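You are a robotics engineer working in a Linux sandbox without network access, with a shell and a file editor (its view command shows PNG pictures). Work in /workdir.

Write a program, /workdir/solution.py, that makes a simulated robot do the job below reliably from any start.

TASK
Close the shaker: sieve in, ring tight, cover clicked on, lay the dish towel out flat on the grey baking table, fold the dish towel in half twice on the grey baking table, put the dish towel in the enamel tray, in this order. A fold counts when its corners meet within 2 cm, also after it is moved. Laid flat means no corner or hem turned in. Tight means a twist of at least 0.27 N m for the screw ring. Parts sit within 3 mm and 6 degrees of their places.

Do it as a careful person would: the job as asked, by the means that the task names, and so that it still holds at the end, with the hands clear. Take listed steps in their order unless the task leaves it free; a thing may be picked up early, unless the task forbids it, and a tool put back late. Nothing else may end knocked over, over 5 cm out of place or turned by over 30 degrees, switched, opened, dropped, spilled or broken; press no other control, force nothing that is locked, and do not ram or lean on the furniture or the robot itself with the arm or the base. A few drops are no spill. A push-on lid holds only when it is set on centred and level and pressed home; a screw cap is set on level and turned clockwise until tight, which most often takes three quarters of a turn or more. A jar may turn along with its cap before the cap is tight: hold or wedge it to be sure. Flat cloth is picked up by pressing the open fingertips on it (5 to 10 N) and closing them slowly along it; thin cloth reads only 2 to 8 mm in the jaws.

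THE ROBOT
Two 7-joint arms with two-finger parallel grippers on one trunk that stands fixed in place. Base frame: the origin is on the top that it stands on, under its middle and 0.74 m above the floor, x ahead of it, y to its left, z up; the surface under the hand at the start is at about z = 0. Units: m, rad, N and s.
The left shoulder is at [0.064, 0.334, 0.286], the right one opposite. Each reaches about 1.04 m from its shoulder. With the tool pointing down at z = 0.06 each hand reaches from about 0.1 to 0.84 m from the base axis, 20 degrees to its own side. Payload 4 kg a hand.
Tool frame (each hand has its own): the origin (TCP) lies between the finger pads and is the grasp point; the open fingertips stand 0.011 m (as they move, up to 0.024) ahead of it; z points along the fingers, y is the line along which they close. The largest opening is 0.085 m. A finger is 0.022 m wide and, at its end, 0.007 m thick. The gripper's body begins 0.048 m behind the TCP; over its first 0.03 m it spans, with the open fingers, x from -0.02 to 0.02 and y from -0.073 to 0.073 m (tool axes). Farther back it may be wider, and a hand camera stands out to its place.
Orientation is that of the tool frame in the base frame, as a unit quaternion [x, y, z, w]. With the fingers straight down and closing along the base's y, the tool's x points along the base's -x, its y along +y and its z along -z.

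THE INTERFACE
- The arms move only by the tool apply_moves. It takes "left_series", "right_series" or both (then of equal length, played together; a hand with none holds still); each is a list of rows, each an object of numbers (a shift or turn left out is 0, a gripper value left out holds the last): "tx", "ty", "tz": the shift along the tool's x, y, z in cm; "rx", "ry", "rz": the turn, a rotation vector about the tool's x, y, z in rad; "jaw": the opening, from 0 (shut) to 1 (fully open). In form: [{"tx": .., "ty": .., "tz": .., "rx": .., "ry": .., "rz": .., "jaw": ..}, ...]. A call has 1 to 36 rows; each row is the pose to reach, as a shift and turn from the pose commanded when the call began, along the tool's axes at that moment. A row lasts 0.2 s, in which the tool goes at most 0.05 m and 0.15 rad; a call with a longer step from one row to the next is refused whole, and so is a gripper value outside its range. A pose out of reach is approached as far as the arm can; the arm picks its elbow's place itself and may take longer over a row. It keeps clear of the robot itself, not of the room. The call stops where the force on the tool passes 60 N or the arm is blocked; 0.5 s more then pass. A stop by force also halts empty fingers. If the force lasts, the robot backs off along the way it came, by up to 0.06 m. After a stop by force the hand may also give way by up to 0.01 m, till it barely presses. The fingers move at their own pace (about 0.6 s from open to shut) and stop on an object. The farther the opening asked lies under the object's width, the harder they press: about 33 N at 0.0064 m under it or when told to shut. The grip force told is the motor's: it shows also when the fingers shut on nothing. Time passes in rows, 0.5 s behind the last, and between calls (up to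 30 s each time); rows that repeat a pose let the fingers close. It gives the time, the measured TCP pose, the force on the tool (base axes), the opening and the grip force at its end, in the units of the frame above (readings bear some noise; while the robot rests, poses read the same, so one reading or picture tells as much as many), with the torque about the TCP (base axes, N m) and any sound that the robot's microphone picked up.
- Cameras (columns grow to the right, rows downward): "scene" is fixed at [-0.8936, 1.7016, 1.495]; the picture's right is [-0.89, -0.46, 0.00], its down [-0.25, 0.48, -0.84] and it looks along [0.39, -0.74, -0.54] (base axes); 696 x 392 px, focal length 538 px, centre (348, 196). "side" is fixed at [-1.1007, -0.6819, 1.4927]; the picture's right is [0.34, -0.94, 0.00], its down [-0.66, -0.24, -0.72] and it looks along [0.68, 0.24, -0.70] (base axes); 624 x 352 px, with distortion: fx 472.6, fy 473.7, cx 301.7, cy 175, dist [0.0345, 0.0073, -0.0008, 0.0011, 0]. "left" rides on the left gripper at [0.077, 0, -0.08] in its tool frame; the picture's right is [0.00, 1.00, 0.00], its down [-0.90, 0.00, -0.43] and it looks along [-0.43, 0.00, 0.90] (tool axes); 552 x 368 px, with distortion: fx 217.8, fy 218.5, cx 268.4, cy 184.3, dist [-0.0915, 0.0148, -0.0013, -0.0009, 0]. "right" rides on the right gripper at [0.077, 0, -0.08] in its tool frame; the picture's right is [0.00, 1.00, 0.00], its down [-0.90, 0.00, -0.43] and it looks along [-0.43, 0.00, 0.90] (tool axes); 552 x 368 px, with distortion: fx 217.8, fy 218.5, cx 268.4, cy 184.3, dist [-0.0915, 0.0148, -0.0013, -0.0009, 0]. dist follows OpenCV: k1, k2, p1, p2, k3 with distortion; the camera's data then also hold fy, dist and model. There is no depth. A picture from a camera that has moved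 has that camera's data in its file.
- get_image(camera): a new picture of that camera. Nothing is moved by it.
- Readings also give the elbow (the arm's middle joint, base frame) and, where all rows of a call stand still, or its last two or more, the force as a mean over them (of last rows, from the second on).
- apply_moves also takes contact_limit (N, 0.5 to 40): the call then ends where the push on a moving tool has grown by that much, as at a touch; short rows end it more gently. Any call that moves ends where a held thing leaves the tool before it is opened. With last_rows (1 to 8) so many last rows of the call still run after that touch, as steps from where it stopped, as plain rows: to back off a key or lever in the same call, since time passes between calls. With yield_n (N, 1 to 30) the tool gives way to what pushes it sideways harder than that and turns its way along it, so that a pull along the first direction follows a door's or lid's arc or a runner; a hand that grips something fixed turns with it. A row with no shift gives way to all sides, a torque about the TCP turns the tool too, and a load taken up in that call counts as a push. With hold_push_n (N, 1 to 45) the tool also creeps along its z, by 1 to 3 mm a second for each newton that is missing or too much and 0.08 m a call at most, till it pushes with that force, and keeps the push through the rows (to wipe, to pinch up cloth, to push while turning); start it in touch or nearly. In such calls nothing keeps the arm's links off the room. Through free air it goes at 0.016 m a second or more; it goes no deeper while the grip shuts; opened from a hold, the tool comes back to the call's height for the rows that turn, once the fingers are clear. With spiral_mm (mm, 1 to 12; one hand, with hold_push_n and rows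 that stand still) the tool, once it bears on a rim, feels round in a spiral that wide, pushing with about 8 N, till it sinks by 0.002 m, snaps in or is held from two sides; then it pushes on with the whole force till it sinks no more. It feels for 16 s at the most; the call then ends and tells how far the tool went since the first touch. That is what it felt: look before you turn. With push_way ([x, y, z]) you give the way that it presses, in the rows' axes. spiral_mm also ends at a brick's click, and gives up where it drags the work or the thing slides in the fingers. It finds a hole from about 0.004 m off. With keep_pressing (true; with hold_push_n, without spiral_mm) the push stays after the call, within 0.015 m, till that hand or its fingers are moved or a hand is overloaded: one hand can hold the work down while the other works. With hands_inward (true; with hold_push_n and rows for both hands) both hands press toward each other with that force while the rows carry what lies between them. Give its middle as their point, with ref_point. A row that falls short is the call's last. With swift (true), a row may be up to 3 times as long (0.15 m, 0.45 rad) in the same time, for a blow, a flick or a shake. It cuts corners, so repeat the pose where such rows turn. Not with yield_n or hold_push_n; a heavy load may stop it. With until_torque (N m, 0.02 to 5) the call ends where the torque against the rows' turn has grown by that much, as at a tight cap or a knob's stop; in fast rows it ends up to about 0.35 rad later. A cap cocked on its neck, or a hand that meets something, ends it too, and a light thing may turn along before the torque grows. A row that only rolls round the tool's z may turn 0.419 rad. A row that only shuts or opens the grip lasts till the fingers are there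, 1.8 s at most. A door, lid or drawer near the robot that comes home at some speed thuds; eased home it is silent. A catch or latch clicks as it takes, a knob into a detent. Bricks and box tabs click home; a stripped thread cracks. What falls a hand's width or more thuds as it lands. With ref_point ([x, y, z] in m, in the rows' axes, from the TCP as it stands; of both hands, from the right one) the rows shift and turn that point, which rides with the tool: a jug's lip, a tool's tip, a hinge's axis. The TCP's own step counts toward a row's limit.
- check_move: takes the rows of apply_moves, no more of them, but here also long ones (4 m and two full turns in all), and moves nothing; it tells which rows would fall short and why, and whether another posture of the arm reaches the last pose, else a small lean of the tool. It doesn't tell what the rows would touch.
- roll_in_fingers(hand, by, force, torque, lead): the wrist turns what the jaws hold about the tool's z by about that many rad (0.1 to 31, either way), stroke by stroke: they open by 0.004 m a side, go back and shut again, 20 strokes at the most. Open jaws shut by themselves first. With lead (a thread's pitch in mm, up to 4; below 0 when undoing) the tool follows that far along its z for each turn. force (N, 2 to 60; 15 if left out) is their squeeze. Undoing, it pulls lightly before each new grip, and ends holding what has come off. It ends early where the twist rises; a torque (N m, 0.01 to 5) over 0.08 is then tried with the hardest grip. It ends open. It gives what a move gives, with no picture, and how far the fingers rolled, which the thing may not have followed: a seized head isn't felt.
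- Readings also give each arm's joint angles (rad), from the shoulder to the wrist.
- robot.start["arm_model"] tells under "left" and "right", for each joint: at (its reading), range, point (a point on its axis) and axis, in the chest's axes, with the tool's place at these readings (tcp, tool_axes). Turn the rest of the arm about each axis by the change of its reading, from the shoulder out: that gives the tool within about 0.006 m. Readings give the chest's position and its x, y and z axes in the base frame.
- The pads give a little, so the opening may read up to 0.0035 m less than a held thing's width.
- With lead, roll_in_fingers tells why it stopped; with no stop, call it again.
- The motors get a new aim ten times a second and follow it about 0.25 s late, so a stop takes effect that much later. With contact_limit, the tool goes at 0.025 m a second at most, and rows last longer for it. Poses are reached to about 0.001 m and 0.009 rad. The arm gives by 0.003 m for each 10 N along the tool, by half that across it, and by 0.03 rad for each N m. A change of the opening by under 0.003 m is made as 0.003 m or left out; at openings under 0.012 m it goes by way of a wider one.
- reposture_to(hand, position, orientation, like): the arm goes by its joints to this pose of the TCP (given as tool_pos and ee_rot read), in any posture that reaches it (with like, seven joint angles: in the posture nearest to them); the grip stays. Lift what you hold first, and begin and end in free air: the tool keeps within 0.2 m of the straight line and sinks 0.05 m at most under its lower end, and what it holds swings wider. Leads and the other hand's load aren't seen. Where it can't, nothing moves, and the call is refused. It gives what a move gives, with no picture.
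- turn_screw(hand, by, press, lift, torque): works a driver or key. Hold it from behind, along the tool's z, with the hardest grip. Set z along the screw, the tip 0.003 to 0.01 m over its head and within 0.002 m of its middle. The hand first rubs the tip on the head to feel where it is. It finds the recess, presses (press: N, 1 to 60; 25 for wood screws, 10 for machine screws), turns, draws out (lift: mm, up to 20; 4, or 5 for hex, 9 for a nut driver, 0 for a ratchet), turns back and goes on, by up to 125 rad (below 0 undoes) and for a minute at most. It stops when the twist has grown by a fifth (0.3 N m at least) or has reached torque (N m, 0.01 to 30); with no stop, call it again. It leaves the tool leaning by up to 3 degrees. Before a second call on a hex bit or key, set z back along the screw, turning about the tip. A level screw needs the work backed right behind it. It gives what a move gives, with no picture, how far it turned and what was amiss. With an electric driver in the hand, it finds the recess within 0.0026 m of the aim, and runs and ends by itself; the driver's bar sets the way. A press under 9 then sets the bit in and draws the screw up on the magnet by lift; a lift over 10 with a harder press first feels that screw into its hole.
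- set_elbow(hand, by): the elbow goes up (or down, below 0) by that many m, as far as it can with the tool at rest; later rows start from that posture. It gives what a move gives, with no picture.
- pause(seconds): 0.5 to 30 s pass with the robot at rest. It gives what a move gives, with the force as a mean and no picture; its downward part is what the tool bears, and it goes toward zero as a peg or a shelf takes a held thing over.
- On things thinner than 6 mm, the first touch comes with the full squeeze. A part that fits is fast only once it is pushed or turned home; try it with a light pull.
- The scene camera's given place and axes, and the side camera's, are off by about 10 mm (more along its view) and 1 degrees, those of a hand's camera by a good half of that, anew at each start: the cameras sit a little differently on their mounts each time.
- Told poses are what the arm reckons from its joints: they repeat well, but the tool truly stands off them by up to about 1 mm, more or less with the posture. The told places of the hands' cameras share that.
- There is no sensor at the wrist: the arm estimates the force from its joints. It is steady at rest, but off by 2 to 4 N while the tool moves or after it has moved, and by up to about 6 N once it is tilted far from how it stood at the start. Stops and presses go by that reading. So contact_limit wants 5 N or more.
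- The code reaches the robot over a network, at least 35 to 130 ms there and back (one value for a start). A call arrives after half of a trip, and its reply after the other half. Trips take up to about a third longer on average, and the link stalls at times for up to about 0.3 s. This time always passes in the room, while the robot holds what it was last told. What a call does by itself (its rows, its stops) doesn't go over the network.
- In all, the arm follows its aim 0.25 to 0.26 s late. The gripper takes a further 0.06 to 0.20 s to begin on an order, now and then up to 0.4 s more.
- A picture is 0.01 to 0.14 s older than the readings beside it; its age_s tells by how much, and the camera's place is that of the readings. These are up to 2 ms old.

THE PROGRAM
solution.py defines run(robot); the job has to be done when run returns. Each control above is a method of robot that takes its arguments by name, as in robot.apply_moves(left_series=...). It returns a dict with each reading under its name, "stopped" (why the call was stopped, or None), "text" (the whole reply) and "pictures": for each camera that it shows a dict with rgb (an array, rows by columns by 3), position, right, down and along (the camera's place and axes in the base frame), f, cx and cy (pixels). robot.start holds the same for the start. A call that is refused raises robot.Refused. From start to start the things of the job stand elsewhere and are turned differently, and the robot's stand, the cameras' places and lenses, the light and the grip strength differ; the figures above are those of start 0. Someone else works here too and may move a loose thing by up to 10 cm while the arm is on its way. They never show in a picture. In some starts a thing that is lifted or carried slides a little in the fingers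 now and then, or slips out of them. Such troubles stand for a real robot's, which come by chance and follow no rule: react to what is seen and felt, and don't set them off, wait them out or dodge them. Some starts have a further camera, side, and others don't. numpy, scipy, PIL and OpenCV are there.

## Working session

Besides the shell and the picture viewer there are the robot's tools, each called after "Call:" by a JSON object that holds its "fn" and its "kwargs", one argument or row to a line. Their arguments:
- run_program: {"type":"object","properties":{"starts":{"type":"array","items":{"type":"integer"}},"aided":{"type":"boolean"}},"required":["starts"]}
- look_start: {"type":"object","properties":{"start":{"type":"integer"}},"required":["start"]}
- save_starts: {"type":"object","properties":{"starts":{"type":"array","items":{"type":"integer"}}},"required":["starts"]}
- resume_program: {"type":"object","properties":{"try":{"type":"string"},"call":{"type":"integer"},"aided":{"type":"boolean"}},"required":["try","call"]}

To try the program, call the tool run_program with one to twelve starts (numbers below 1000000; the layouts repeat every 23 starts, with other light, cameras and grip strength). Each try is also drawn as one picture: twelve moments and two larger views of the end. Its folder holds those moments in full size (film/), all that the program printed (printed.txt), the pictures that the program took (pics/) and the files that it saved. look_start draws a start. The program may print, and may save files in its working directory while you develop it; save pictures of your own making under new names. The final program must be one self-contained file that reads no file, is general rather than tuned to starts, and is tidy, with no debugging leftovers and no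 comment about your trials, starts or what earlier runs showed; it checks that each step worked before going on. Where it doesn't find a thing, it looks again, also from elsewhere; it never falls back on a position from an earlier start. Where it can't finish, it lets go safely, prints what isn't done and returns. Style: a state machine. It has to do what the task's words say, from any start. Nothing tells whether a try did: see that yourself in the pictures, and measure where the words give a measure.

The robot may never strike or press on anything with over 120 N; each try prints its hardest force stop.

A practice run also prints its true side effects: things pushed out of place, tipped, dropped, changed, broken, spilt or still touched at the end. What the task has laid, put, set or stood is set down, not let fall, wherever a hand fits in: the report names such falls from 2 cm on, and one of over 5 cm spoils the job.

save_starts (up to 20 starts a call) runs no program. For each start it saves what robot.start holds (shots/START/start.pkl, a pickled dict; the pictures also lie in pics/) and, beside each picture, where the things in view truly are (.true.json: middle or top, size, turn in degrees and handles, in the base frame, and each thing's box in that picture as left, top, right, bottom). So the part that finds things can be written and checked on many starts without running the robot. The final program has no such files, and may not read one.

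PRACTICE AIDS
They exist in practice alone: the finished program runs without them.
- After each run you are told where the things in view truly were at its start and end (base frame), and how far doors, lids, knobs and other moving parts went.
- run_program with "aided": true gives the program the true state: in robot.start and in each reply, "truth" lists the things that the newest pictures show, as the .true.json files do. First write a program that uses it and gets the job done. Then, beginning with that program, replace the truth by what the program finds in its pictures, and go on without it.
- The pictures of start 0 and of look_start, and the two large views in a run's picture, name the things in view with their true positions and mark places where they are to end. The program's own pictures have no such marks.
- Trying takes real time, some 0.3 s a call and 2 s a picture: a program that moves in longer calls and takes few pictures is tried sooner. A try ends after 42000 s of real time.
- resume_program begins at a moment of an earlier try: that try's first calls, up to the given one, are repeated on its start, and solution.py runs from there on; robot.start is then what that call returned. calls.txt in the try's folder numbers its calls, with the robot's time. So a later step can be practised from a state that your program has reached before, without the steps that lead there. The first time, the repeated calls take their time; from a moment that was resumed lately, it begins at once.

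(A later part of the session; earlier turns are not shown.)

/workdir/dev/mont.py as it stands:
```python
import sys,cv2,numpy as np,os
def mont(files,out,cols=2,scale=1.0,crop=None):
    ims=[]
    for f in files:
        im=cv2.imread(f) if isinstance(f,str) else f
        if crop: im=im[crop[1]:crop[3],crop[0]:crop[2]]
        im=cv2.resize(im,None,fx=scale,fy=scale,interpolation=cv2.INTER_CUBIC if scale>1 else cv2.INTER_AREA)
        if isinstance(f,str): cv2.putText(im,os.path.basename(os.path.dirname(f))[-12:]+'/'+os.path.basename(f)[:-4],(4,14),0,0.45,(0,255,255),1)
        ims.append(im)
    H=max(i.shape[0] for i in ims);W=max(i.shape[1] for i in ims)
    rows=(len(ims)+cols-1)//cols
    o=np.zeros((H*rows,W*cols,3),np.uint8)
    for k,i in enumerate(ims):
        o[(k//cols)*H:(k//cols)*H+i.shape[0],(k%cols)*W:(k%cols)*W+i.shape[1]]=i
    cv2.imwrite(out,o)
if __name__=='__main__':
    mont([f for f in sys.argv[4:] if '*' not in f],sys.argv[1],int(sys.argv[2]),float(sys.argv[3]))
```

```bash
cd /workdir; python3 dev/stack.py runs/113_start2* ; echo ------; python3 dev/stack.py runs/119_start2*
```

```text
113_start200 order 0123 flat z [5 4 6 1] half: lower short y 4 5 lower-upper x 0 1 [7.8, 10.0, 0.5, 3.5]
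   landed   x [  0 -15  -4   0] y [-15  -4   0 -14] z [18 12  5  1] gap 21 (2D 19)
   quarter  x [  0 -15  -5   0] y [-16  -4   0 -15] z [18 12  5  1] gap 21 (2D 19)
       STAGGER 1 [548,
   tray     x [-16 -21  -7   0] y [-15  -1   0 -12] z [22 17 11  7] gap 26 (2D 24)
113_start201 order 3210 flat z [1 1 6 3] half: lower short y 9 1 lower-upper x -1 0 [-0.2, -5.9, -1.5, -2.6]
   landed   x [ 0 -4 -9 -2] y [ -1   0  -9 -12] z [9 8 5 1] gap 14 (2D 12)
   quarter  x [ 0 -4 -9 -2] y [ -1   0  -9 -12] z [9 8 5 1] gap 14 (2D 12)
       STAGGER 1 [546,
   tray     x [-4 -7 -8  0] y [ -5   0  -6 -10] z [13 12 10  5] gap 14 (2D 12)
113_start202 order 3210 flat z [6 5 1 1] half: lower short y 4 8 lower-upper x -2 4 [2.3, -4.0, -2.2, -4.4]
   landed   x [ -6  -9 -12   0] y [ -3   0  -2 -11] z [10  5  1  2] gap 15 (2D 15)
   quarter  x [ -6  -9 -11   0] y [ -3   0  -2 -11] z [11  5  1  2] gap 14 (2D 14)
       STAGGER 13 [551,
   tray     x [-10 -12 -11   0] y [-5  0 -1 -8] z [16 11  5  7] gap 15 (2D 15)
113_start204 order 0123 flat z [5 2 4 1] half: lower short y -1 1 lower-upper x 4 2 [2.3, 6.3, 3.5, 6.3]
       FAILED second fold the right fingers did not get the right l
   half     x [ -17    0 -315 -318] y [-32 -32   0   0] z [7 1 1 3] gap 320 (2D 320)
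   half     x [ -17    0 -315 -318] y [-32 -32   0   0] z [7 1 1 3] gap 320 (2D 320)
       FAILED inspect half the corners do not meet
113_start205 order 3210 flat z [1 1 1 1] half: lower short y 2 10 lower-upper x 2 1 [-3.0, -7.5, 1.0, -6.5]
   landed   x [-6  0 -5 -1] y [ -6   0  -1 -20] z [9 8 3 1] gap 21 (2D 20)
   quarter  x [-7  0 -5 -1] y [ -5   0  -1 -20] z [9 8 3 1] gap 21 (2D 20)
       STAGGER 1 [549,
   tray     x [-18  -5  -6   0] y [ -9   0  -1 -19] z [15 17  7  5] gap 23 (2D 20)
113_start206 order 0123 flat z [1 3 3 1] half: lower short y 1 -3 lower-upper x 2 0 [1.3, 4.7, 4.0, 4.9]
   landed   x [ -3   0 -15 -15] y [ 0 -2  0 -8] z [12 12  2  1] gap 19 (2D 16)
   quarter  x [ -3   0 -15 -15] y [ 0 -2  0 -9] z [11 11  2  1] gap 19 (2D 16)
       STAGGER 2 [543,
   tray     x [-14  -5  -2   0] y [-3 -2  0 -9] z [13 18  7  7] gap 16 (2D 15)
113_start207 order 0123 flat z [11  9  9  1] half: lower short y 16 11 lower-upper x -10 0 [0.5, 3.0, 2.0, 4.8]
   landed   x [-8 -7 -5  0] y [-11   0  -1 -11] z [18  6  5  4] gap 17 (2D 13)
   quarter  x [-7 -7 -5  0] y [-12   0  -1 -12] z [18  6  5  4] gap 17 (2D 14)
   quarter  x [-7 -7 -5  0] y [-12   0  -1 -12] z [18  6  5  4] gap 17 (2D 14)
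       FAILED inspect quarter the corners do not meet
113_start209 order 3210 flat z [5 2 9 1] half: lower short y 3 7 lower-upper x -7 -6 [0.5, -3.8, -2.0, -9.7]
   landed   x [ -4  -6 -62   0] y [  0  -2 -13 -10] z [12  3  4  1] gap 62 (2D 62)
   quarter  x [ -4  -6 -61   0] y [  0  -2 -14 -11] z [11  3  4  1] gap 61 (2D 61)
   quarter  x [ -4  -6 -61   0] y [  0  -2 -14 -11] z [11  3  4  1] gap 61 (2D 61)
       FAILED inspect quarter the corners do not meet
113_start209 order 2301 flat z [4 1 1 7] half: lower short y 2 8 lower-upper x 2 -2 [-0.2, -2.4, 0.0, -5.3]
   landed   x [  0  -2 -21 -32] y [ -5   0  -2 -32] z [7 3 1 1] gap 44 (2D 44)
   quarter  x [  0  -3 -21 -32] y [ -4   0  -2 -32] z [6 3 1 1] gap 44 (2D 44)
       STAGGER 1 [542,
   tray     x [-10   0 -13  -8] y [ -8   0   0 -15] z [14 10  6  5] gap 17 (2D 17)
------
119_start200 order 3210 flat z [ 4 16  1 16] half: lower short y 7 3 lower-upper x 4 -4 [2.3, -4.0, -0.2, -4.4]
   landed   x [ 0 -4 -8  0] y [ -5   0  -1 -13] z [12  2  1  1] gap 15 (2D 15)
   pressed  x [-1 -5 -9  0] y [ -7   0   0 -13] z [14  2  1  1] gap 16 (2D 16)
   taut     x [ -2  -6 -10   0] y [ -4   0   0 -12] z [10  3  1  1] gap 16 (2D 16)
   quarter  x [-1 -5 -9  0] y [ -4   0   0 -12] z [11  2  1  1] gap 15 (2D 15)
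       STAGGER left 5
   tray     x [-17 -18 -17   0] y [ -6   0   0 -13] z [15  7  5  5] gap 22 (2D 22)
       STAGGER right 26
       FAILED inspect tray the corners lie 26 mm apart
119_start201 order 3210 flat z [5 1 8 1] half: lower short y -4 23 lower-upper x -8 8 [-0.7, -6.6, -4.5, -8.1]
   landed   x [  -9 -142 -217    0] y [-111    0 -159 -109] z [7 6 1 1] gap 223 (2D 223)
   pressed  x [  -9 -143 -218    0] y [-113    0 -160 -111] z [10  7  1  1] gap 224 (2D 224)
   taut     x [ -10 -146 -219    0] y [-130    0 -159 -129] z [11  8  1  1] gap 221 (2D 221)
   quarter  x [ -11 -148 -222    0] y [-125    0 -159 -125] z [10  8  1  1] gap 224 (2D 224)
   quarter  x [ -11 -148 -222    0] y [-125    0 -159 -125] z [10  8  1  1] gap 224 (2D 224)
       FAILED inspect quarter the corners do not meet
119_start201 order 0123 flat z [8 4 8 3] half: lower short y 2 0 lower-upper x 1 -8 [1.3, 3.1, 1.5, 3.7]
   landed   x [-10 -12   0 -13] y [ -4   0  -5 -45] z [12  3  4  1] gap 45 (2D 45)
   pressed  x [ -9 -11   0 -14] y [ -5   0  -6 -45] z [11  2  2  0] gap 45 (2D 45)
   taut     x [ -9 -10   0 -16] y [ -4   0  -6 -46] z [6 1 1 0] gap 46 (2D 46)
   quarter  x [ -9 -10   0 -15] y [ -4   0  -6 -45] z [10  3  5  1] gap 45 (2D 45)
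       STAGGER left 12
   tray     x [-33 -27 -12   0] y [ -7   0  -8 -16] z [36 41 36  5] gap 48 (2D 34)
       STAGGER right 40
       FAILED inspect tray the corners lie 40 mm apart
119_start202 order 3210 flat z [ 7  1  2 14] half: lower short y -1 2 lower-upper x 0 -7 [3.8, -3.6, -4.2, -6.6]
   landed   x [ -8  -1 -26   0] y [-24 -26   0 -39] z [15  5  1  1] gap 47 (2D 47)
   pressed  x [ -7  -1 -25   0] y [-25 -26   0 -39] z [11  7  1  1] gap 46 (2D 46)
   taut     x [ -6   0 -21   0] y [-27 -27   0 -37] z [17  3  1  1] gap 43 (2D 43)
   quarter  x [ -7  -1 -24   0] y [-25 -28   0 -38] z [18  7  1  1] gap 45 (2D 45)
       STAGGER left 36
       FAILED inspect quarter the corners lie 36 mm apart
119_start202 order 0123 flat z [2 4 5 1] half: lower short y 10 7 lower-upper x 4 2 [0.3, 6.4, 1.8, 5.5]
   landed   x [  0 -16 -18 -15] y [-6  0 -1 -8] z [6 3 1 1] gap 19 (2D 18)
   pressed  x [  0 -16 -20 -17] y [-7  0 -1 -9] z [8 3 2 1] gap 21 (2D 20)
   taut     x [  0 -19 -20 -16] y [-8  0 -1 -8] z [14  3  2  1] gap 25 (2D 22)
   quarter  x [  0 -16 -18 -15] y [-4  0 -1 -7] z [9 3 2 1] gap 19 (2D 18)
       STAGGER left 18
       FAILED inspect quarter the corners lie 18 mm apart
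119_start203 order 0123 flat z [3 4 1 1] half: lower short y 15 3 lower-upper x -19 -3 [4.3, 7.1, 1.3, 6.0]
       FAILED second fold the right fingers did not get the right l
   half     x [   0  -16 -305 -303] y [-28 -12   0  -2] z [2 1 1 2] gap 306 (2D 306)
   half     x [   0  -16 -305 -303] y [-28 -12   0  -2] z [2 1 1 2] gap 306 (2D 306)
       FAILED inspect half the corners do not meet
119_start204 order 3210 flat z [1 1 1 1] half: lower short y 1 9 lower-upper x -1 1 [-0.7, -5.8, 0.5, -6.6]
       FAILED second fold the right fingers did not get the right l
   half     x [   0    0 -291 -291] y [-34 -35   0  -8] z [3 2 9 9] gap 293 (2D 293)
   half     x [   0    0 -291 -291] y [-34 -35   0  -8] z [3 2 9 9] gap 293 (2D 293)
       FAILED inspect half the corners do not meet
119_start205 order 3210 flat z [4 1 1 1] half: lower short y -2 5 lower-upper x -4 -5 [-1.0, -7.9, -0.7, -6.0]
       FAILED second fold the right fingers did not get the right l
   half     x [   0   -1 -319 -313] y [-46 -51   0  -6] z [6 1 3 2] gap 322 (2D 322)
   half     x [   0   -1 -319 -313] y [-46 -51   0  -6] z [6 1 3 2] gap 322 (2D 322)
       FAILED inspect half the corners do not meet
119_start205 order 1032 flat z [7 1 3 1] half: lower short y 0 0 lower-upper x -4 -4 [-0.5, -1.0, -0.5, 0.7]
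   landed   x [-3 -2 -2  0] y [ -5   0  -1 -13] z [13  9  6  2] gap 15 (2D 13)
   pressed  x [-3 -2 -2  0] y [ -7   0   0 -13] z [16  8  6  2] gap 16 (2D 13)
   taut     x [-6 -3 -1  0] y [ -2  -2   0 -13] z [17 13  3  1] gap 20 (2D 13)
   quarter  x [-4 -1 -1  0] y [ -3   0   0 -12] z [14  9  6  2] gap 16 (2D 12)
       STAGGER left 5
   tray     x [-6 -7 -6  0] y [-7 -1  0 -9] z [17 15 12  7] gap 13 (2D 11)
       STAGGER right 18
119_start206 order 3210 flat z [1 1 5 8] half: lower short y -1 7 lower-upper x 0 -8 [-0.2, -6.6, -3.2, -8.5]
   landed   x [-12 -13 -37   0] y [-30 -15   0 -30] z [10 14  1  1] gap 48 (2D 48)
   pressed  x [-11 -12 -39   0] y [-49 -32   0 -48] z [7 5 1 1] gap 62 (2D 62)
   taut     x [-10 -11 -36   0] y [-50 -34   0 -50] z [8 9 1 1] gap 62 (2D 62)
   quarter  x [-10 -12 -38   0] y [-49 -32   0 -49] z [6 4 1 1] gap 62 (2D 62)
   quarter  x [-10 -12 -38   0] y [-49 -32   0 -49] z [6 4 1 1] gap 62 (2D 62)
       FAILED inspect quarter the corners do not meet
119_start207 order 3210 flat z [5 7 1 2] half: lower short y -1 20 lower-upper x -3 -3 [-3.0, -7.2, 0.3, -5.9]
   landed   x [ -3   0 -25  -3] y [ -3   0 -12 -13] z [11  7  1  2] gap 28 (2D 28)
   pressed  x [ -1   0 -25  -2] y [ -4   0 -10 -12] z [14 14  1  1] gap 30 (2D 27)
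   taut     x [ -1   0 -25  -3] y [ -3   0 -12 -12] z [7 5 1 1] gap 28 (2D 28)
   quarter  x [ -2   0 -26  -3] y [ -2   0 -10 -12] z [9 5 1 1] gap 28 (2D 28)
       STAGGER left 1
   tray     x [-19 -19 -17   0] y [ -7  -4   0 -13] z [13 12  5  5] gap 22 (2D 21)
       STAGGER right 26
       FAILED inspect tray the corners lie 26 mm apart
119_start208 order 0123 flat z [3 1 1 1] half: lower short y -2 4 lower-upper x 3 1 [1.8, 2.0, 0.8, 3.8]
   landed   x [-4 -4 -1  0] y [ -8   0  -3 -13] z [9 5 4 3] gap 14 (2D 14)
   pressed  x [-5 -5 -2  0] y [-10   0  -3 -15] z [13  6  5  1] gap 16 (2D 15)
   taut     x [-1 -3 -1  0] y [ -6   0  -2 -13] z [8 4 1 1] gap 14 (2D 14)
   quarter  x [-3 -4  0  0] y [ -7   0  -2 -14] z [9 5 5 3] gap 15 (2D 15)
       STAGGER left 5
   tray     x [-23 -13  -5   0] y [-15   0  -3 -16] z [15 14  7  8] gap 24 (2D 23)
       STAGGER right 19
       FAILED inspect tray the corners lie 19 mm apart
119_start208 order 3210 flat z [8 7 6 1] half: lower short y -2 3 lower-upper x -3 -8 [-0.5, -8.4, -1.7, -5.0]
   landed   x [ -2   0 -21  -1] y [-26 -33   0 -30] z [14  3  4  1] gap 39 (2D 39)
   pressed  x [ -2   0 -21   0] y [-26 -33   0 -30] z [13  2  2  1] gap 39 (2D 39)
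   taut     x [  0  -1 -18   0] y [-27 -34   0 -30] z [8 2 2 1] gap 38 (2D 38)
   quarter  x [  0   0 -18   0] y [-28 -33   0 -30] z [14  3  4  1] gap 37 (2D 37)
   quarter  x [  0   0 -18   0] y [-28 -33   0 -30] z [14  3  4  1] gap 37 (2D 37)
       FAILED inspect quarter the corners do not meet
119_start209 order 3210 flat z [ 9 14  2  3] half: lower short y -2 6 lower-upper x -3 -8 [1.0, -4.5, -3.0, -4.0]
       FAILED second fold the right fingers did not get the right l
   half     x [   0    0 -315 -304] y [-42 -46   0  -8] z [16  1  1  4] gap 319 (2D 318)
   half     x [   0    0 -315 -304] y [-42 -46   0  -8] z [16  1  1  4] gap 319 (2D 318)
       FAILED inspect half the corners do not meet
119_start210 order 3210 flat z [ 9  1 11  6] half: lower short y -3 6 lower-upper x -3 -6 [2.0, -4.4, -4.0, -5.8]
       FAILED second fold the right fingers did not get the right l
   half     x [   0   -2 -302 -297] y [-41 -46   0  -7] z [14  7  5  9] gap 305 (2D 305)
   half     x [   0   -2 -302 -297] y [-41 -46   0  -7] z [14  7  5  9] gap 305 (2D 305)
       FAILED inspect half the corners do not meet
119_start211 order 3210 flat z [4 1 1 3] half: lower short y -3 21 lower-upper x -6 0 [0.8, -5.7, -1.5, -8.4]
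   landed   x [-13   0 -51 -10] y [-10 -22   0 -18] z [8 5 1 1] gap 56 (2D 56)
   pressed  x [-12   0 -51 -11] y [-11 -23   0 -19] z [7 7 1 1] gap 56 (2D 56)
   taut     x [ -7   0 -48 -10] y [-13 -25   0 -20] z [4 2 1 1] gap 54 (2D 54)
   quarter  x [-10   0 -49 -10] y [-13 -25   0 -19] z [7 5 1 1] gap 55 (2D 55)
   quarter  x [-10   0 -49 -10] y [-13 -25   0 -19] z [7 5 1 1] gap 55 (2D 55)
       FAILED inspect quarter the corners do not meet
119_start211 order 2301 flat z [4 1 1 1] half: lower short y 0 -1 lower-upper x 13 7 [1.8, -0.2, 2.0, 3.6]
   landed   x [ -1 -17   0  -1] y [-37   0 -29 -30] z [10  2  3  1] gap 41 (2D 40)
   pressed  x [ -5 -17   0  -1] y [-40   0 -29 -30] z [18  1  3  1] gap 45 (2D 42)
   taut     x [ -1 -14   0  -1] y [-39   0 -30 -30] z [6 2 2 1] gap 41 (2D 41)
   quarter  x [ -1 -15   0   0] y [-38   0 -30 -32] z [10  2  3  1] gap 41 (2D 40)
   quarter  x [ -1 -15   0   0] y [-38   0 -30 -32] z [10  2  3  1] gap 41 (2D 40)
       FAILED inspect quarter the corners do not meet
```

```bash
cd /workdir; cat dev/hooks.py; ls runs/119_start203 | head -80; grep -n "STATE second fold" -A 30 runs/119_start203/log.txt | cut -c1-230 | head -60
```

```text
def keep(arms, camera, picture, cam=None, tag=''):
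    name='p%03d%s'%(arms.calls,camera[0])
    d=dict(picture); d['last']={k:v for k,v in arms.reading.items() if k not in('pictures','arm_model')}; d['truth']=arms.truth; d['cam']=camera
    if cam: d['mount']=cam.mount.copy(); d['grey']=cam.grey
    pickle.dump(d,open(name+'.pkl','wb'))
    cv2.imwrite(name+tag+'.png',picture['rgb'][:,:,::-1])
    if not tag: say(arms.calls,'pic',name)
def thing(arms,name):
    if not isinstance(name,str): name={'can':'shaker can','sieve':'sieve top','ring':'screw ring','cover':'dust cover'}[name.name]
    t=next((t for t in arms.truth or [] if t['name']==name),None)
    return t and {k:v for k,v in t.items() if k in('centre','tilt','own_corners','lies_open','yaw')}
    
def corners(arms):
    return np.array(thing(arms,'dish towel')['own_corners'])
def gaps(arms,tag):
    t=thing(arms,'dish towel')
    if not t: return say('GAPS',tag,'unseen')
    c=np.array(t['own_corners']); D=lambda i,j:int(1000*norm(c[i]-c[j]))
    say('GAPS',tag,' '.join('(%d %d %d)'%tuple(np.round(p*1000)) for p in c),'01:%d 32:%d 03:%d 12:%d 02:%d 13:%d'%(D(0,1),D(3,2),D(0,3),D(1,2),D(0,2),D(1,3)),t.get('lies_open'))
def snap(eyes,tag,hands=HANDS):
    for h in hands:
        p=eyes.arms.call('get_image',camera=h)['pictures'][h]; keep(eyes.arms,h,p,eyes.cameras.get(h),tag)
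    gaps(eyes.arms,tag)
def lowest(arms):
    t=thing(arms,'dish towel')
    if not t: return 'unseen'
    c=np.array(t['own_corners']); return 'true', int(c[:,2].argmin()), c[c[:,2].argmin()].tolist()
def draw(arms,o):
    p=o.plan; im=cv2.applyColorMap(np.clip((p.dye+0.2)*200,0,255).astype(np.uint8),cv2.COLORMAP_TURBO)
    for q,tr in zip(((o.points-p.origin)*1000).astype(int),o.true): im[q[0],q[1]]=255*tr
    t=thing(arms,'dish towel')
    for i,c in enumerate(t['own_corners'] if t else []):
        q=((np.array(c)-p.origin)*1000).astype(int); cv2.circle(im,(int(q[1]),int(q[0])),2,(255,0,255),-1)
    for tip in o.tips():
        q=((tip.place-p.origin)*1000).astype(int); r=(q+tip.out*30).astype(int); cv2.line(im,(int(q[1]),int(q[0])),(int(r[1]),int(r[0])),(255,255,255) if tip.angle<1.9 else (0,0,0),2)
    cv2.imwrite('p%03dmap.png'%arms.calls,im[::-1,::-1]); gaps(arms,'survey')
def start_no(): return int(os.getcwd().split('start')[-1]) if 'start' in os.getcwd() else 0
def setup(robot):
    job=Job(robot); arms,eyes,sh=job.arms,job.eyes,job.shaker; f='/workdir/dev/state_%d.pkl'%start_no()
    if not os.path.exists(f):
        sh.prepare()
        pickle.dump(({h:(c.mount,c.grey) for h,c in eyes.cameras.items()},sh.can,[RING.solid(*sh.loose[RING])] if RING in sh.loose else []),open(f,'wb'))
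    cams,can,red=pickle.load(open(f,'rb'))
    job.spreading,job.folding=[k(arms,eyes,Board(vec(0.135,0.16,0,0.1,0.125)),red) for k in (Spreading,Folding)]
    for h in HANDS: eyes.cameras[h].mount,eyes.cameras[h].grey=cams[h]
    return job
def peek(eyes,hand='left'):
    eyes.arms.call('get_image',camera=hand); return corners(eyes.arms)
def mm(v): return np.round(np.array(v)*1000).astype(int).tolist()
def restore(robot,run):
    import glob
    job=Job(robot); arms,eyes=job.arms,job.eyes
    for h in HANDS:
        d=pickle.load(open(sorted(glob.glob('/workdir/runs/%s/p*%s.pkl'%(run,h[0])))[-1],'rb'))
        eyes.cameras[h].mount,eyes.cameras[h].grey=d['mount'],d['grey']
    job.spreading,job.folding=[k(arms,eyes,Board(vec(0.135,0.16,0,0.1,0.125)),[RING.solid(vec(0.196,0.125,0.087),Z)]) for k in (Spreading,Folding)]
    return job
def nearest_corner(arms,corner,out):
    t=thing(arms,'dish towel')
    if not t: return None
    c=np.array(t['own_corners']); i=int(norm(c-corner).argmin()); return 'c%d'%i, 'd', mm((corner-c[i])@out), 'z', mm(c[i,2])
calls.txt
film
film.png
log.txt
p006r.pkl
p006r.png
p008map.png
p008r.pkl
p008r.png
p012r.pkl
p012rshut.png
p019l.pkl
p019lhang.png
p021l.pkl
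p021l.png
p021map.png
p025l.pkl
p025lshut.png
p033r.pkl
p033rhang.png
p035map.png
p035r.pkl
p035r.png
p039r.pkl
p039rshut.png
p043l.pkl
p043ltaut.png
p045l.pkl
p045llaid.png
p046r.pkl
p046rlaid.png
p050l.pkl
p050l.png
p051map.png
p051r.pkl
p051r.png
p056l.pkl
p056lshut.png
p057r.pkl
p057rshut.png
p061l.pkl
p061ltaut.png
p063l.pkl
p063llaid.png
p064r.pkl
p064rlaid.png
p069l.pkl
p069l.png
p070map.png
p070r.pkl
p070r.png
p072l.pkl
p072l.png
p073r.pkl
p073r.png
p075l.pkl
p075l.png
p076r.pkl
p076r.png
p084l.pkl
p084l.png
p086l.pkl
p086l.png
p089l.pkl
p089l.png
p090r.pkl
p090r.png
p092l.pkl
p092l.png
p093r.pkl
p093r.png
p095l.pkl
p095l.png
p096map.png
p096r.pkl
p096r.png
p104l.pkl
p104l.png
p105map.png
p105r.pkl
162:STATE second fold call 124 t 214.0
163-125 apply t=217.7(2) l [0.4721, 0.1511, 0.2802] F[0.2, 1.0, 0.4] w0.0518 g0
164-126 apply t=221.1(2) l [0.4536, 0.1227, 0.0893] F[1.2, 1.6, 1.1] w0.0518 g0 r [0.4549, -0.0853, 0.09] F[-0.7, -0.8, 0.3] w0.0518 g0
165-127 pic p127l
166-WIDTH [-167, 176]
167-128 pic p128r
168-WIDTH [-170, 173]
169-CENTRED [[454, 140, 0], [455, -102, 0]] [4.3, 7.1, 1.3, 6.0]
170-LINE [450, 140, 0] [451, -102, 0]
171-129 apply t=222.2(0) l [0.4501, 0.1221, 0.0863] F[1.8, 1.5, 0.4] w0.0518 g0 r [0.4507, -0.0768, 0.0848] F[-0.4, -0.7, 0.7] w0.0518 g0
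172-130 apply t=223.2(2) l [0.45, 0.1233, 0.0238] F[1.4, 0.0, 0.0] w0.0518 g0 r [0.4518, -0.0767, 0.025] F[-0.7, -0.1, -0.6] w0.0518 g0
173-131 apply t=230.7(87) l [0.4514, 0.1211, 0.0263] F[0.3, -1.0, 10.2] w0.0025 g39 r [0.4529, -0.0755, 0.0268] F[-3.3, 0.8, 10.0] w0.0047 g4
174-GAPS shut (605 -102 2) (589 -87 1) (302 -96 1) (304 -98 2) 01:21 32:3 03:301 12:287 02:303 13:285 0.45
175-134 apply t=232.2(13) l [0.4505, 0.1222, 0.0285] F[1.6, 0.5, 1.0] w0.0025 g39 r [0.4506, -0.0769, 0.0277] F[-2.2, 1.4, 0.1] w0.0025 g38
176-135 apply t=234.2(24) l [0.4508, 0.1211, 0.0327] F[0.8, 1.0, -0.4] w0.0025 g38 r [0.4527, -0.0756, 0.033] F[-2.0, 1.1, -1.5] w0.0025 g38
177-GAPS closed (605 -95 2) (589 -81 1) (301 -98 1) (303 -99 2) 01:21 32:2 03:302 12:288 02:304 13:286 0.44
178-138 apply t=235.8(11) l [0.4508, 0.1212, 0.0326] F[0.8, 1.4, -0.8] w0.0500 g0 r [0.4527, -0.0756, 0.0331] F[-1.4, 2.3, -1.2] w0.0500 g0
179-139 apply t=236.8(35) l [0.4504, 0.1216, 0.0935] F[0.3, 2.5, -1.2] w0.0500 g0 r [0.4532, -0.0753, 0.0931] F[-2.1, -0.3, -1.3] w0.0500 g0
180-FAILED second fold the right fingers did not get the right layers (2.5 mm)
181-140 apply t=237.8(1) l [0.4509, 0.1214, 0.0924] F[0.7, 2.1, -1.1] w0.0400 g0 r [0.4535, -0.0755, 0.0924] F[-1.7, -0.2, -1.4] w0.0400 g0
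182-STATE inspect half call 140 t 237.8
183-141 apply t=241.2(3) l [0.471, 0.1505, 0.2793] F[1.5, 0.5, -0.3] w0.0853 g0
184-142 apply t=244.6(3) l [0.49, 0.1803, 0.2805] F[1.1, 0.4, -0.6] w0.0853 g0 r [0.491, -0.1803, 0.2807] F[-0.4, 0.9, -1.3] w0.0853 g0
185-143 pic p143l
186-144 pic p144r
187-GAPS survey (607 -95 2) (590 -81 1) (301 -98 1) (303 -100 2) 01:22 32:3 03:304 12:289 02:306 13:287 0.45
188-RECT [[303, -100], [607, -100], [597, 146], [301, 143]] sides [304, 247, 296, 243] bulge 13 skew -6 blunt [1, 9, 5, 1]
189-145 apply t=245.8(0) l [0.4902, 0.1804, 0.28] F[0.8, 0.3, 0.2] w0.0853 g0 r [0.4902, -0.1805, 0.2801] F[-0.3, 1.1, -0.7] w0.0853 g0
190-146 pic p146l
191-147 pic p147r
192-GAPS survey (607 -95 2) (590 -81 1) (301 -98 1) (303 -100 2) 01:22 32:3 03:304 12:289 02:306 13:287 0.45
```

```bash
cd /workdir; cat > dev/second.py <<'E'
"files of each second fold"
import sys,re,glob
for d in sys.argv[1:]:
    L=open(d+'/log.txt').read().split('\n'); on=False
    for l in L:
        if l.startswith('STATE'): on=l.startswith('STATE second fold')
        if l.startswith('STATE second fold'): c=int(l.split()[4]); print('==',d,c,' '.join(f.split('/')[-1] for f in sorted(glob.glob(d+'/p*.png')) if c<int(f.split('/')[-1][1:4])<c+22))
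        if on and (' g' in l and 'apply' in l and (' w0.00' in l) or l.startswith(('GAPS shut','GAPS closed','GAPS apex','AGAIN'))): print('   ',l[:170])
E
python3 dev/second.py runs/119_start{202,204,205,206,208,211}
```

```text
== runs/119_start202 185 p188l.png p189r.png p193lshut.png p194rshut.png p197lclosed.png p198rclosed.png p200rapex.png p202rlanded.png
    192 apply t=320.1(54) l [0.454, 0.1247, 0.0264] F[1.0, -0.4, 10.2] w0.0044 g8 r [0.4509, -0.0732, 0.027] F[1.2, 1.8, 9.5] w0.0036 g34
    GAPS shut (314 -103 9) (300 -96 1) (584 -107 4) (586 -102 12) 01:17 32:9 03:272 12:284 02:270 13:286 0.44
    195 apply t=321.9(13) l [0.4519, 0.1261, 0.0277] F[0.0, -1.7, -0.5] w0.0023 g34 r [0.4489, -0.0747, 0.0279] F[1.8, 2.3, -1.1] w0.0032 g34
    196 apply t=323.9(14) l [0.4536, 0.1244, 0.0326] F[-1.3, -0.4, -0.5] w0.0023 g34 r [0.4507, -0.074, 0.033] F[-0.5, 0.2, -3.2] w0.0032 g34
    GAPS closed (315 -105 10) (295 -96 1) (580 -112 4) (582 -106 12) 01:23 32:10 03:267 12:285 02:265 13:287 0.44
    199 apply t=329.2(29) l [0.3148, 0.1778, 0.2056] F[-1.1, 0.1, -3.2] w0.0021 g35 r [0.5096, 0.1991, 0.2049] F[0.9, -1.2, -1.3] w0.0032 g34
    GAPS apex (541 202 44) (518 206 11) (542 212 37) (533 230 40) 01:40 32:20 03:29 12:35 02:12 13:40 0.08
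    201 apply t=332.6(22) l [0.3428, -0.1176, 0.0288] F[-1.8, -0.8, -1.8] w0.0023 g35 r [0.5418, -0.0972, 0.0249] F[-0.9, 1.7, -1.0] w0.0032 g34
    205 apply t=337.6(11) l [0.5318, 0.037, 0.0738] F[-2.3, -1.2, 0.1] w0.0000 g25
    206 apply t=338.6(5) l [0.5339, 0.0356, 0.0309] F[-0.7, -1.8, -2.5] w0.0000 g25
    207 apply t=340.0(8) l [0.5348, 0.0353, 0.0285] F[-2.5, -0.3, 6.5] w0.0000 g25
    209 apply t=342.5(16) r [0.5431, -0.1219, 0.0247] F[-0.6, 10.0, -1.1] w0.0032 g34
    213 apply t=346.5(4) l [0.5332, 0.0359, 0.073] F[-0.7, -1.1, -4.2] w0.0000 g25
== runs/119_start202 351 p354l.png p355r.png p359lshut.png p360rshut.png p363lclosed.png p364rclosed.png p366rapex.png p368rlanded.png
    358 apply t=588.9(39) l [0.4528, 0.1208, 0.0262] F[-3.5, -3.3, 10.1] w0.0023 g34 r [0.4545, -0.0732, 0.0264] F[0.0, -0.6, 11.4] w0.0036 g5
    GAPS shut (605 -101 2) (610 -91 1) (307 -90 1) (304 -92 2) 01:11 32:3 03:301 12:303 02:298 13:306 0.44
    361 apply t=590.0(3) l [0.452, 0.1223, 0.0275] F[-1.9, -4.1, -1.2] w0.0023 g34 r [0.4531, -0.0743, 0.0275] F[1.1, 1.0, 1.1] w0.0036 g4
    362 apply t=592.0(8) l [0.4526, 0.1211, 0.0325] F[-0.2, -1.8, -1.2] w0.0023 g34 r [0.4552, -0.073, 0.0328] F[0.1, 1.0, -0.9] w0.0036 g4
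    GAPS closed (606 -95 2) (612 -87 1) (306 -87 1) (302 -90 2) 01:10 32:5 03:304 12:306 02:300 13:310 0.44
    365 apply t=597.4(24) l [0.3161, 0.1789, 0.2054] F[-1.5, -0.6, -2.0] w0.0023 g34 r [0.5081, 0.1984, 0.2045] F[2.0, -1.7, -1.7] w0.0036 g3
    GAPS apex (532 228 33) (515 211 29) (512 212 25) (513 207 28) 01:24 32:5 03:28 12:5 02:26 13:4 0.08
    367 apply t=600.7(17) l [0.3459, -0.1152, 0.026] F[-1.6, 0.0, -1.5] w0.0023 g35 r [0.5403, -0.0992, 0.0251] F[0.3, 0.7, -0.1] w0.0036 g4
    371 apply t=605.9(7) l [0.5313, 0.0353, 0.0733] F[-2.0, -1.9, -0.6] w0.0000 g24
    372 apply t=606.8(3) l [0.5321, 0.0332, 0.0311] F[-0.6, -1.8, -0.1] w0.0000 g25
    373 apply t=608.3(4) l [0.5324, 0.0331, 0.0286] F[-2.4, -0.6, 6.5] w0.0000 g25
    375 apply t=610.8(9) r [0.5417, -0.1252, 0.0257] F[0.4, 8.1, -0.8] w0.0036 g5
    379 apply t=614.6(2) l [0.532, 0.0337, 0.0758] F[-0.2, -0.9, -2.4] w0.0000 g25
== runs/119_start204 426 p429l.png p430r.png p434lshut.png p435rshut.png p438lclosed.png p439rclosed.png p445l.png p446map.png p446r.png
    433 apply t=646.3(40) l [0.4529, 0.1251, 0.0258] F[-1.5, -0.2, 9.9] w0.0026 g32 r [0.4524, -0.0766, 0.0265] F[0.6, 1.6, 10.8] w0.0038 g3
    GAPS shut (306 -101 10) (306 -92 9) (598 -99 2) (597 -98 3) 01:9 32:1 03:291 12:292 02:292 13:291 0.44
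    436 apply t=647.7(6) l [0.4528, 0.1265, 0.0284] F[-0.3, 1.3, 0.9] w0.0026 g32 r [0.45, -0.0783, 0.0281] F[1.5, 1.5, 0.9] w0.0026 g32
    437 apply t=649.7(10) l [0.4527, 0.1249, 0.0321] F[-0.1, 0.9, 0.3] w0.0026 g33 r [0.4525, -0.0774, 0.0323] F[0.3, 1.5, -0.6] w0.0026 g32
    GAPS closed (306 -100 9) (305 -92 9) (597 -99 2) (597 -98 3) 01:8 32:1 03:291 12:292 02:291 13:292 0.44
== runs/119_start205 124 p127l.png p128r.png p132lshut.png p133rshut.png p136lclosed.png p137rclosed.png p143l.png p144map.png p144r.png
    131 apply t=218.1(76) l [0.4582, 0.1215, 0.0263] F[0.0, -0.8, 10.9] w0.0040 g4 r [0.4535, -0.078, 0.0268] F[-0.6, 0.5, 11.1] w0.0043 g5
    GAPS shut (307 -100 3) (301 -96 3) (604 -104 1) (606 -99 6) 01:7 32:7 03:299 12:303 02:297 13:305 0.46
    134 apply t=219.5(16) l [0.4561, 0.1231, 0.0277] F[0.7, -1.4, 2.5] w0.0023 g39 r [0.4515, -0.079, 0.0284] F[-0.1, 1.7, -0.3] w0.0023 g38
    135 apply t=221.5(25) l [0.4587, 0.1217, 0.0324] F[-1.4, -0.9, 2.4] w0.0023 g38 r [0.454, -0.078, 0.033] F[0.1, -0.9, -1.5] w0.0023 g39
    GAPS closed (300 -92 3) (293 -87 3) (605 -104 1) (607 -99 6) 01:8 32:7 03:307 12:312 02:305 13:314 0.46
== runs/119_start205 343 p346l.png p347r.png p351lshut.png p352rshut.png p355lclosed.png p356rclosed.png p358rapex.png p360rlanded.png
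    350 apply t=592.9(16) l [0.4533, 0.1226, 0.0261] F[0.6, -1.8, 9.1] w0.0023 g39 r [0.4458, -0.0762, 0.0272] F[0.0, 2.0, 9.0] w0.0040 g38
    GAPS shut (597 -100 6) (599 -99 11) (296 -93 3) (292 -93 1) 01:5 32:4 03:305 12:303 02:301 13:307 0.45
    353 apply t=593.8(6) l [0.4511, 0.1229, 0.0271] F[0.7, -0.5, -1.2] w0.0023 g38 r [0.4435, -0.0765, 0.0284] F[1.9, 0.7, -0.4] w0.0040 g38
    354 apply t=595.8(10) l [0.4536, 0.1227, 0.0327] F[-0.8, -0.7, 0.6] w0.0023 g38 r [0.4458, -0.0764, 0.0336] F[-0.2, -0.8, -1.3] w0.0040 g38
    GAPS closed (595 -101 6) (597 -100 11) (293 -94 3) (289 -93 1) 01:5 32:4 03:306 12:304 02:302 13:308 0.45
    357 apply t=601.0(19) l [0.3131, 0.1795, 0.205] F[1.3, -0.1, 1.6] w0.0023 g38 r [0.5107, 0.1964, 0.2042] F[-1.1, 0.0, -1.0] w0.0040 g38
    GAPS apex (527 219 25) (526 225 32) (536 197 29) (532 205 26) 01:9 32:9 03:14 12:29 02:24 13:21 0.07
    359 apply t=604.3(13) l [0.3428, -0.114, 0.0278] F[1.9, 0.2, 1.1] w0.0023 g38 r [0.5404, -0.1002, 0.0257] F[-2.3, 3.6, 1.6] w0.0040 g39
    363 apply t=609.0(8) l [0.5317, 0.0333, 0.0749] F[-1.5, 0.1, 0.5] w0.0000 g30
    364 apply t=609.9(3) l [0.5322, 0.0334, 0.0303] F[-0.8, -0.9, 2.1] w0.0000 g31
    365 apply t=611.3(4) l [0.5326, 0.0333, 0.0285] F[-2.2, -0.5, 5.7] w0.0000 g31
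    367 apply t=613.5(9) r [0.5416, -0.1266, 0.0259] F[-1.8, 8.1, 2.0] w0.0040 g38
    371 apply t=617.2(2) l [0.5324, 0.0336, 0.0766] F[-3.5, 0.4, 1.0] w0.0000 g31
== runs/119_start206 273 p276l.png p277r.png p281lshut.png p282rshut.png p285lclosed.png p286rclosed.png p288rapex.png p290rlanded.png
    280 apply t=429.8(47) l [0.4547, 0.1198, 0.026] F[-0.1, -1.1, 9.8] w0.0027 g15 r [0.4523, -0.0747, 0.0268] F[-1.4, 1.2, 10.8] w0.0040 g7
    GAPS shut (311 -98 16) (290 -86 1) (594 -107 2) (596 -100 2) 01:28 32:7 03:285 12:304 02:283 13:306 0.44
    283 apply t=430.7(4) l [0.453, 0.1207, 0.0274] F[0.0, -2.2, 0.3] w0.0027 g15 r [0.4504, -0.0762, 0.0276] F[-0.9, 1.9, 0.6] w0.0035 g5
    284 apply t=432.6(9) l [0.4544, 0.1205, 0.0316] F[-0.9, -1.5, 0.0] w0.0027 g14 r [0.4528, -0.0753, 0.0323] F[-1.8, 1.7, -1.0] w0.0035 g5
    GAPS closed (305 -98 15) (285 -84 1) (589 -113 2) (591 -106 3) 01:28 32:7 03:286 12:305 02:284 13:306 0.45
    287 apply t=437.7(25) l [0.3159, 0.1779, 0.206] F[0.2, -0.2, -0.6] w0.0025 g14 r [0.5107, 0.1986, 0.2046] F[0.2, -0.2, -1.1] w0.0035 g4
    GAPS apex (543 189 31) (512 185 1) (534 211 28) (529 216 34) 01:43 32:9 03:30 12:43 02:23 13:48 0.08
    289 apply t=440.9(18) l [0.3431, -0.1156, 0.0283] F[-0.8, -0.3, -1.1] w0.0027 g15 r [0.5388, -0.0974, 0.0235] F[0.4, 0.8, -0.6] w0.0025 g41
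    293 apply t=445.6(10) l [0.5302, 0.0371, 0.0739] F[-2.8, -0.2, -0.1] w0.0000 g33
    294 apply t=446.3(3) l [0.5303, 0.0363, 0.0307] F[-1.2, -0.2, -0.2] w0.0000 g33
    295 apply t=447.6(8) l [0.5308, 0.036, 0.0284] F[-3.0, 1.0, 6.0] w0.0000 g33
    297 apply t=450.1(14) r [0.5398, -0.1222, 0.0242] F[0.0, 8.4, 0.1] w0.0025 g42
    301 apply t=453.7(3) l [0.5301, 0.0358, 0.0749] F[-1.9, -0.9, -0.5] w0.0000 g33
== runs/119_start208 153 p156l.png p157r.png p161lshut.png p162rshut.png p165lclosed.png p166rclosed.png p168rapex.png p170rlanded.png
    160 apply t=278.1(26) l [0.4496, 0.1215, 0.0257] F[1.4, -1.3, 9.7] w0.0024 g36 r [0.4504, -0.0772, 0.0272] F[-0.2, -0.1, 10.0] w0.0048 g37
    GAPS shut (601 -100 5) (605 -103 2) (298 -94 1) (297 -97 2) 01:5 32:3 03:304 12:307 02:303 13:308 0.46
    163 apply t=279.1(6) l [0.4489, 0.1228, 0.0283] F[0.5, -0.5, 1.3] w0.0024 g36 r [0.4484, -0.0783, 0.0295] F[-1.2, 0.0, 2.2] w0.0048 g36
    164 apply t=281.1(12) l [0.4498, 0.1214, 0.0322] F[0.3, 0.8, 0.0] w0.0024 g36 r [0.4498, -0.0778, 0.0331] F[-0.9, -1.0, 2.6] w0.0048 g36
    GAPS closed (601 -96 5) (605 -98 2) (296 -95 1) (295 -99 2) 01:5 32:4 03:306 12:309 02:305 13:310 0.45
    167 apply t=286.5(31) l [0.3132, 0.1785, 0.2066] F[3.6, 0.3, 0.3] w0.0024 g37 r [0.5108, 0.1981, 0.205] F[-1.5, -1.1, 1.6] w0.0044 g37
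    GAPS apex (526 223 33) (529 212 22) (534 206 24) (529 202 27) 01:15 32:7 03:22 12:8 02:20 13:11 0.06
    169 apply t=289.8(20) l [0.3428, -0.1153, 0.0267] F[2.1, -1.2, 0.7] w0.0024 g37 r [0.5417, -0.0995, 0.024] F[-1.5, 1.8, 0.7] w0.0044 g36
    173 apply t=294.6(8) l [0.532, 0.0348, 0.0735] F[0.1, -0.6, 1.7] w0.0000 g29
    174 apply t=295.6(4) l [0.5337, 0.0335, 0.0311] F[0.3, 2.4, 1.2] w0.0000 g29
    175 apply t=297.0(8) l [0.5342, 0.0333, 0.0285] F[0.3, 0.8, 4.9] w0.0000 g29
    177 apply t=299.5(17) r [0.5435, -0.126, 0.0236] F[-1.4, 7.2, 0.2] w0.0044 g37
    181 apply t=303.3(4) l [0.533, 0.0334, 0.0759] F[1.1, -0.4, -0.4] w0.0000 g29
== runs/119_start208 330 p333l.png p334r.png p338lshut.png p339rshut.png p342lclosed.png p343rclosed.png p345rapex.png p347rlanded.png
    337 apply t=563.4(41) l [0.4535, 0.1213, 0.0256] F[1.6, -0.9, 10.0] w0.0036 g6 r [0.4525, -0.0764, 0.0275] F[-1.5, -0.8, 10.6] w0.0032 g36
    GAPS shut (305 -102 3) (296 -99 1) (587 -109 1) (595 -103 8) 01:9 32:12 03:290 12:291 02:282 13:299 0.45
    340 apply t=564.3(4) l [0.4515, 0.1222, 0.0272] F[1.4, -0.3, 2.9] w0.0036 g6 r [0.4504, -0.0773, 0.0293] F[-1.0, 0.9, 2.1] w0.0032 g36
    341 apply t=566.3(8) l [0.4532, 0.122, 0.0318] F[0.0, -1.5, 1.0] w0.0032 g6 r [0.4527, -0.0769, 0.0343] F[-1.3, -0.2, 2.8] w0.0032 g36
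    GAPS closed (298 -96 2) (286 -93 1) (583 -112 1) (590 -106 10) 01:12 32:12 03:292 12:297 02:285 13:304 0.46
    344 apply t=571.7(25) l [0.3135, 0.1794, 0.2059] F[1.6, 0.7, 1.2] w0.0032 g5 r [0.5112, 0.1972, 0.2043] F[-0.9, 0.9, 0.9] w0.0032 g36
    GAPS apex (534 195 30) (515 188 5) (530 197 40) (530 227 36) 01:32 32:30 03:32 12:39 02:10 13:52 0.08
    346 apply t=575.0(16) l [0.3419, -0.1146, 0.0279] F[3.0, -0.4, 1.7] w0.0032 g6 r [0.5423, -0.1007, 0.0248] F[-3.5, 1.7, 1.2] w0.0032 g36
    350 apply t=579.9(8) l [0.5344, 0.0324, 0.0743] F[-0.8, -1.3, 0.8] w0.0000 g26
    351 apply t=580.8(3) l [0.5334, 0.033, 0.0301] F[-0.2, -0.3, 0.5] w0.0000 g26
    352 apply t=582.2(5) l [0.534, 0.0327, 0.028] F[-1.5, 0.7, 7.4] w0.0000 g26
    354 apply t=584.5(9) r [0.5446, -0.1288, 0.0247] F[-0.5, 5.3, 0.6] w0.0032 g36
    358 apply t=588.2(2) l [0.5334, 0.0328, 0.0769] F[0.8, -0.9, 2.7] w0.0000 g26
== runs/119_start211 128 p131l.png p132r.png p136lshut.png p137rshut.png p140lclosed.png p141rclosed.png p143rapex.png p145rlanded.png
    135 apply t=228.8(92) l [0.4569, 0.1236, 0.0263] F[1.0, -1.1, 9.0] w0.0023 g36 r [0.4548, -0.0763, 0.0271] F[-1.1, 1.0, 10.9] w0.0049 g8
    GAPS shut (315 -105 8) (305 -87 14) (576 -108 3) (585 -101 6) 01:21 32:11 03:270 12:272 02:261 13:280 0.43
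    138 apply t=230.0(10) l [0.4545, 0.1251, 0.0287] F[-0.5, -0.8, 2.2] w0.0023 g35 r [0.4533, -0.0778, 0.0279] F[-1.5, 1.6, 0.3] w0.0049 g8
    139 apply t=232.0(23) l [0.457, 0.1238, 0.0326] F[-0.2, 0.2, 1.9] w0.0023 g35 r [0.455, -0.0771, 0.0338] F[-0.1, 0.0, -1.6] w0.0043 g8
    GAPS closed (318 -103 6) (305 -84 14) (579 -112 3) (587 -105 6) 01:24 32:11 03:269 12:275 02:261 13:282 0.43
    142 apply t=237.5(83) l [0.3127, 0.1791, 0.2049] F[1.2, 1.6, 0.5] w0.0023 g35 r [0.512, 0.1991, 0.2052] F[-1.2, 0.9, -1.3] w0.0043 g7
    GAPS apex (542 206 38) (505 187 13) (547 213 44) (530 229 35) 01:48 32:25 03:26 12:58 02:10 13:53 0.09
    144 apply t=240.9(23) l [0.3403, -0.1153, 0.0275] F[1.0, 0.2, 3.2] w0.0023 g35 r [0.5425, -0.099, 0.0241] F[-0.1, 0.0, 0.8] w0.0043 g7
    148 apply t=245.9(9) l [0.5333, 0.0341, 0.0745] F[-0.2, 0.9, 2.8] w0.0000 g28
    149 apply t=246.9(4) l [0.535, 0.035, 0.0305] F[-1.4, 0.5, 0.5] w0.0000 g28
    150 apply t=248.3(6) l [0.5349, 0.0346, 0.0283] F[-1.5, 1.0, 5.5] w0.0000 g28
    152 apply t=250.9(14) r [0.5448, -0.1256, 0.0242] F[-0.5, 5.7, 0.0] w0.0049 g7
    156 apply t=254.7(4) l [0.534, 0.0352, 0.0739] F[0.2, -0.2, 0.1] w0.0000 g29
== runs/119_start211 380 p383l.png p384r.png p388lshut.png p389rshut.png p392lclosed.png p393rclosed.png p395rapex.png p397rlanded.png
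    387 apply t=629.0(39) l [0.4551, 0.1234, 0.0263] F[1.0, 2.1, 9.2] w0.0052 g6 r [0.4507, -0.0773, 0.0271] F[1.1, 1.1, 10.0] w0.0049 g7
    GAPS shut (304 -97 4) (301 -96 4) (588 -108 6) (609 -105 2) 01:3 32:21 03:305 12:287 02:284 13:308 0.46
    390 apply t=630.1(4) l [0.455, 0.1241, 0.0294] F[0.0, -0.2, 1.8] w0.0052 g7 r [0.4483, -0.0785, 0.028] F[0.2, 1.3, 0.2] w0.0043 g6
    391 apply t=632.1(8) l [0.455, 0.1242, 0.0332] F[0.8, 0.2, 0.9] w0.0052 g7 r [0.4508, -0.0774, 0.0326] F[-0.7, 0.6, -0.7] w0.0041 g5
    GAPS closed (316 -107 5) (310 -104 3) (582 -111 7) (609 -104 2) 01:7 32:28 03:293 12:272 02:266 13:299 0.45
    394 apply t=637.7(18) l [0.3123, 0.1779, 0.206] F[0.8, -0.1, 2.5] w0.0052 g6 r [0.5116, 0.1961, 0.2067] F[-0.2, -0.1, -1.2] w0.0041 g4
    GAPS apex (542 202 40) (536 198 35) (538 209 46) (525 199 10) 01:8 32:39 03:34 12:15 02:10 13:27 0.06
    396 apply t=641.1(13) l [0.3407, -0.1138, 0.0255] F[-1.2, 0.4, 3.4] w0.0052 g6 r [0.5425, -0.0998, 0.0242] F[0.0, 0.5, 0.9] w0.0041 g5
    400 apply t=646.1(8) l [0.5335, 0.0328, 0.0736] F[0.0, 1.2, 0.2] w0.0000 g27
    401 apply t=647.0(3) l [0.5345, 0.0337, 0.0304] F[0.8, -1.2, 1.9] w0.0000 g28
    402 apply t=648.5(6) l [0.5351, 0.0337, 0.0288] F[-0.4, -0.8, 5.7] w0.0000 g28
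    404 apply t=650.8(11) r [0.5448, -0.1273, 0.0245] F[-0.4, 6.4, 0.8] w0.0023 g35
    408 apply t=654.8(2) l [0.5346, 0.0342, 0.0771] F[0.7, 1.2, 1.8] w0.0000 g28
```

```bash
cd /workdir/runs; python3 ../dev/mont.py /tmp/m.png 4 0.85 119_start204/p430r.png 119_start204/p435rshut.png 119_start204/p439rclosed.png 119_start204/p446r.png 119_start205/p128r.png 119_start205/p133rshut.png 119_start205/p137rclosed.png 119_start205/p144r.png 119_start208/p157r.png 119_start208/p162rshut.png 119_start208/p166rclosed.png 119_start208/p168rapex.png 119_start208/p334r.png 119_start208/p339rshut.png 119_start208/p343rclosed.png 119_start208/p345rapex.png
```

```text
(no output)
```

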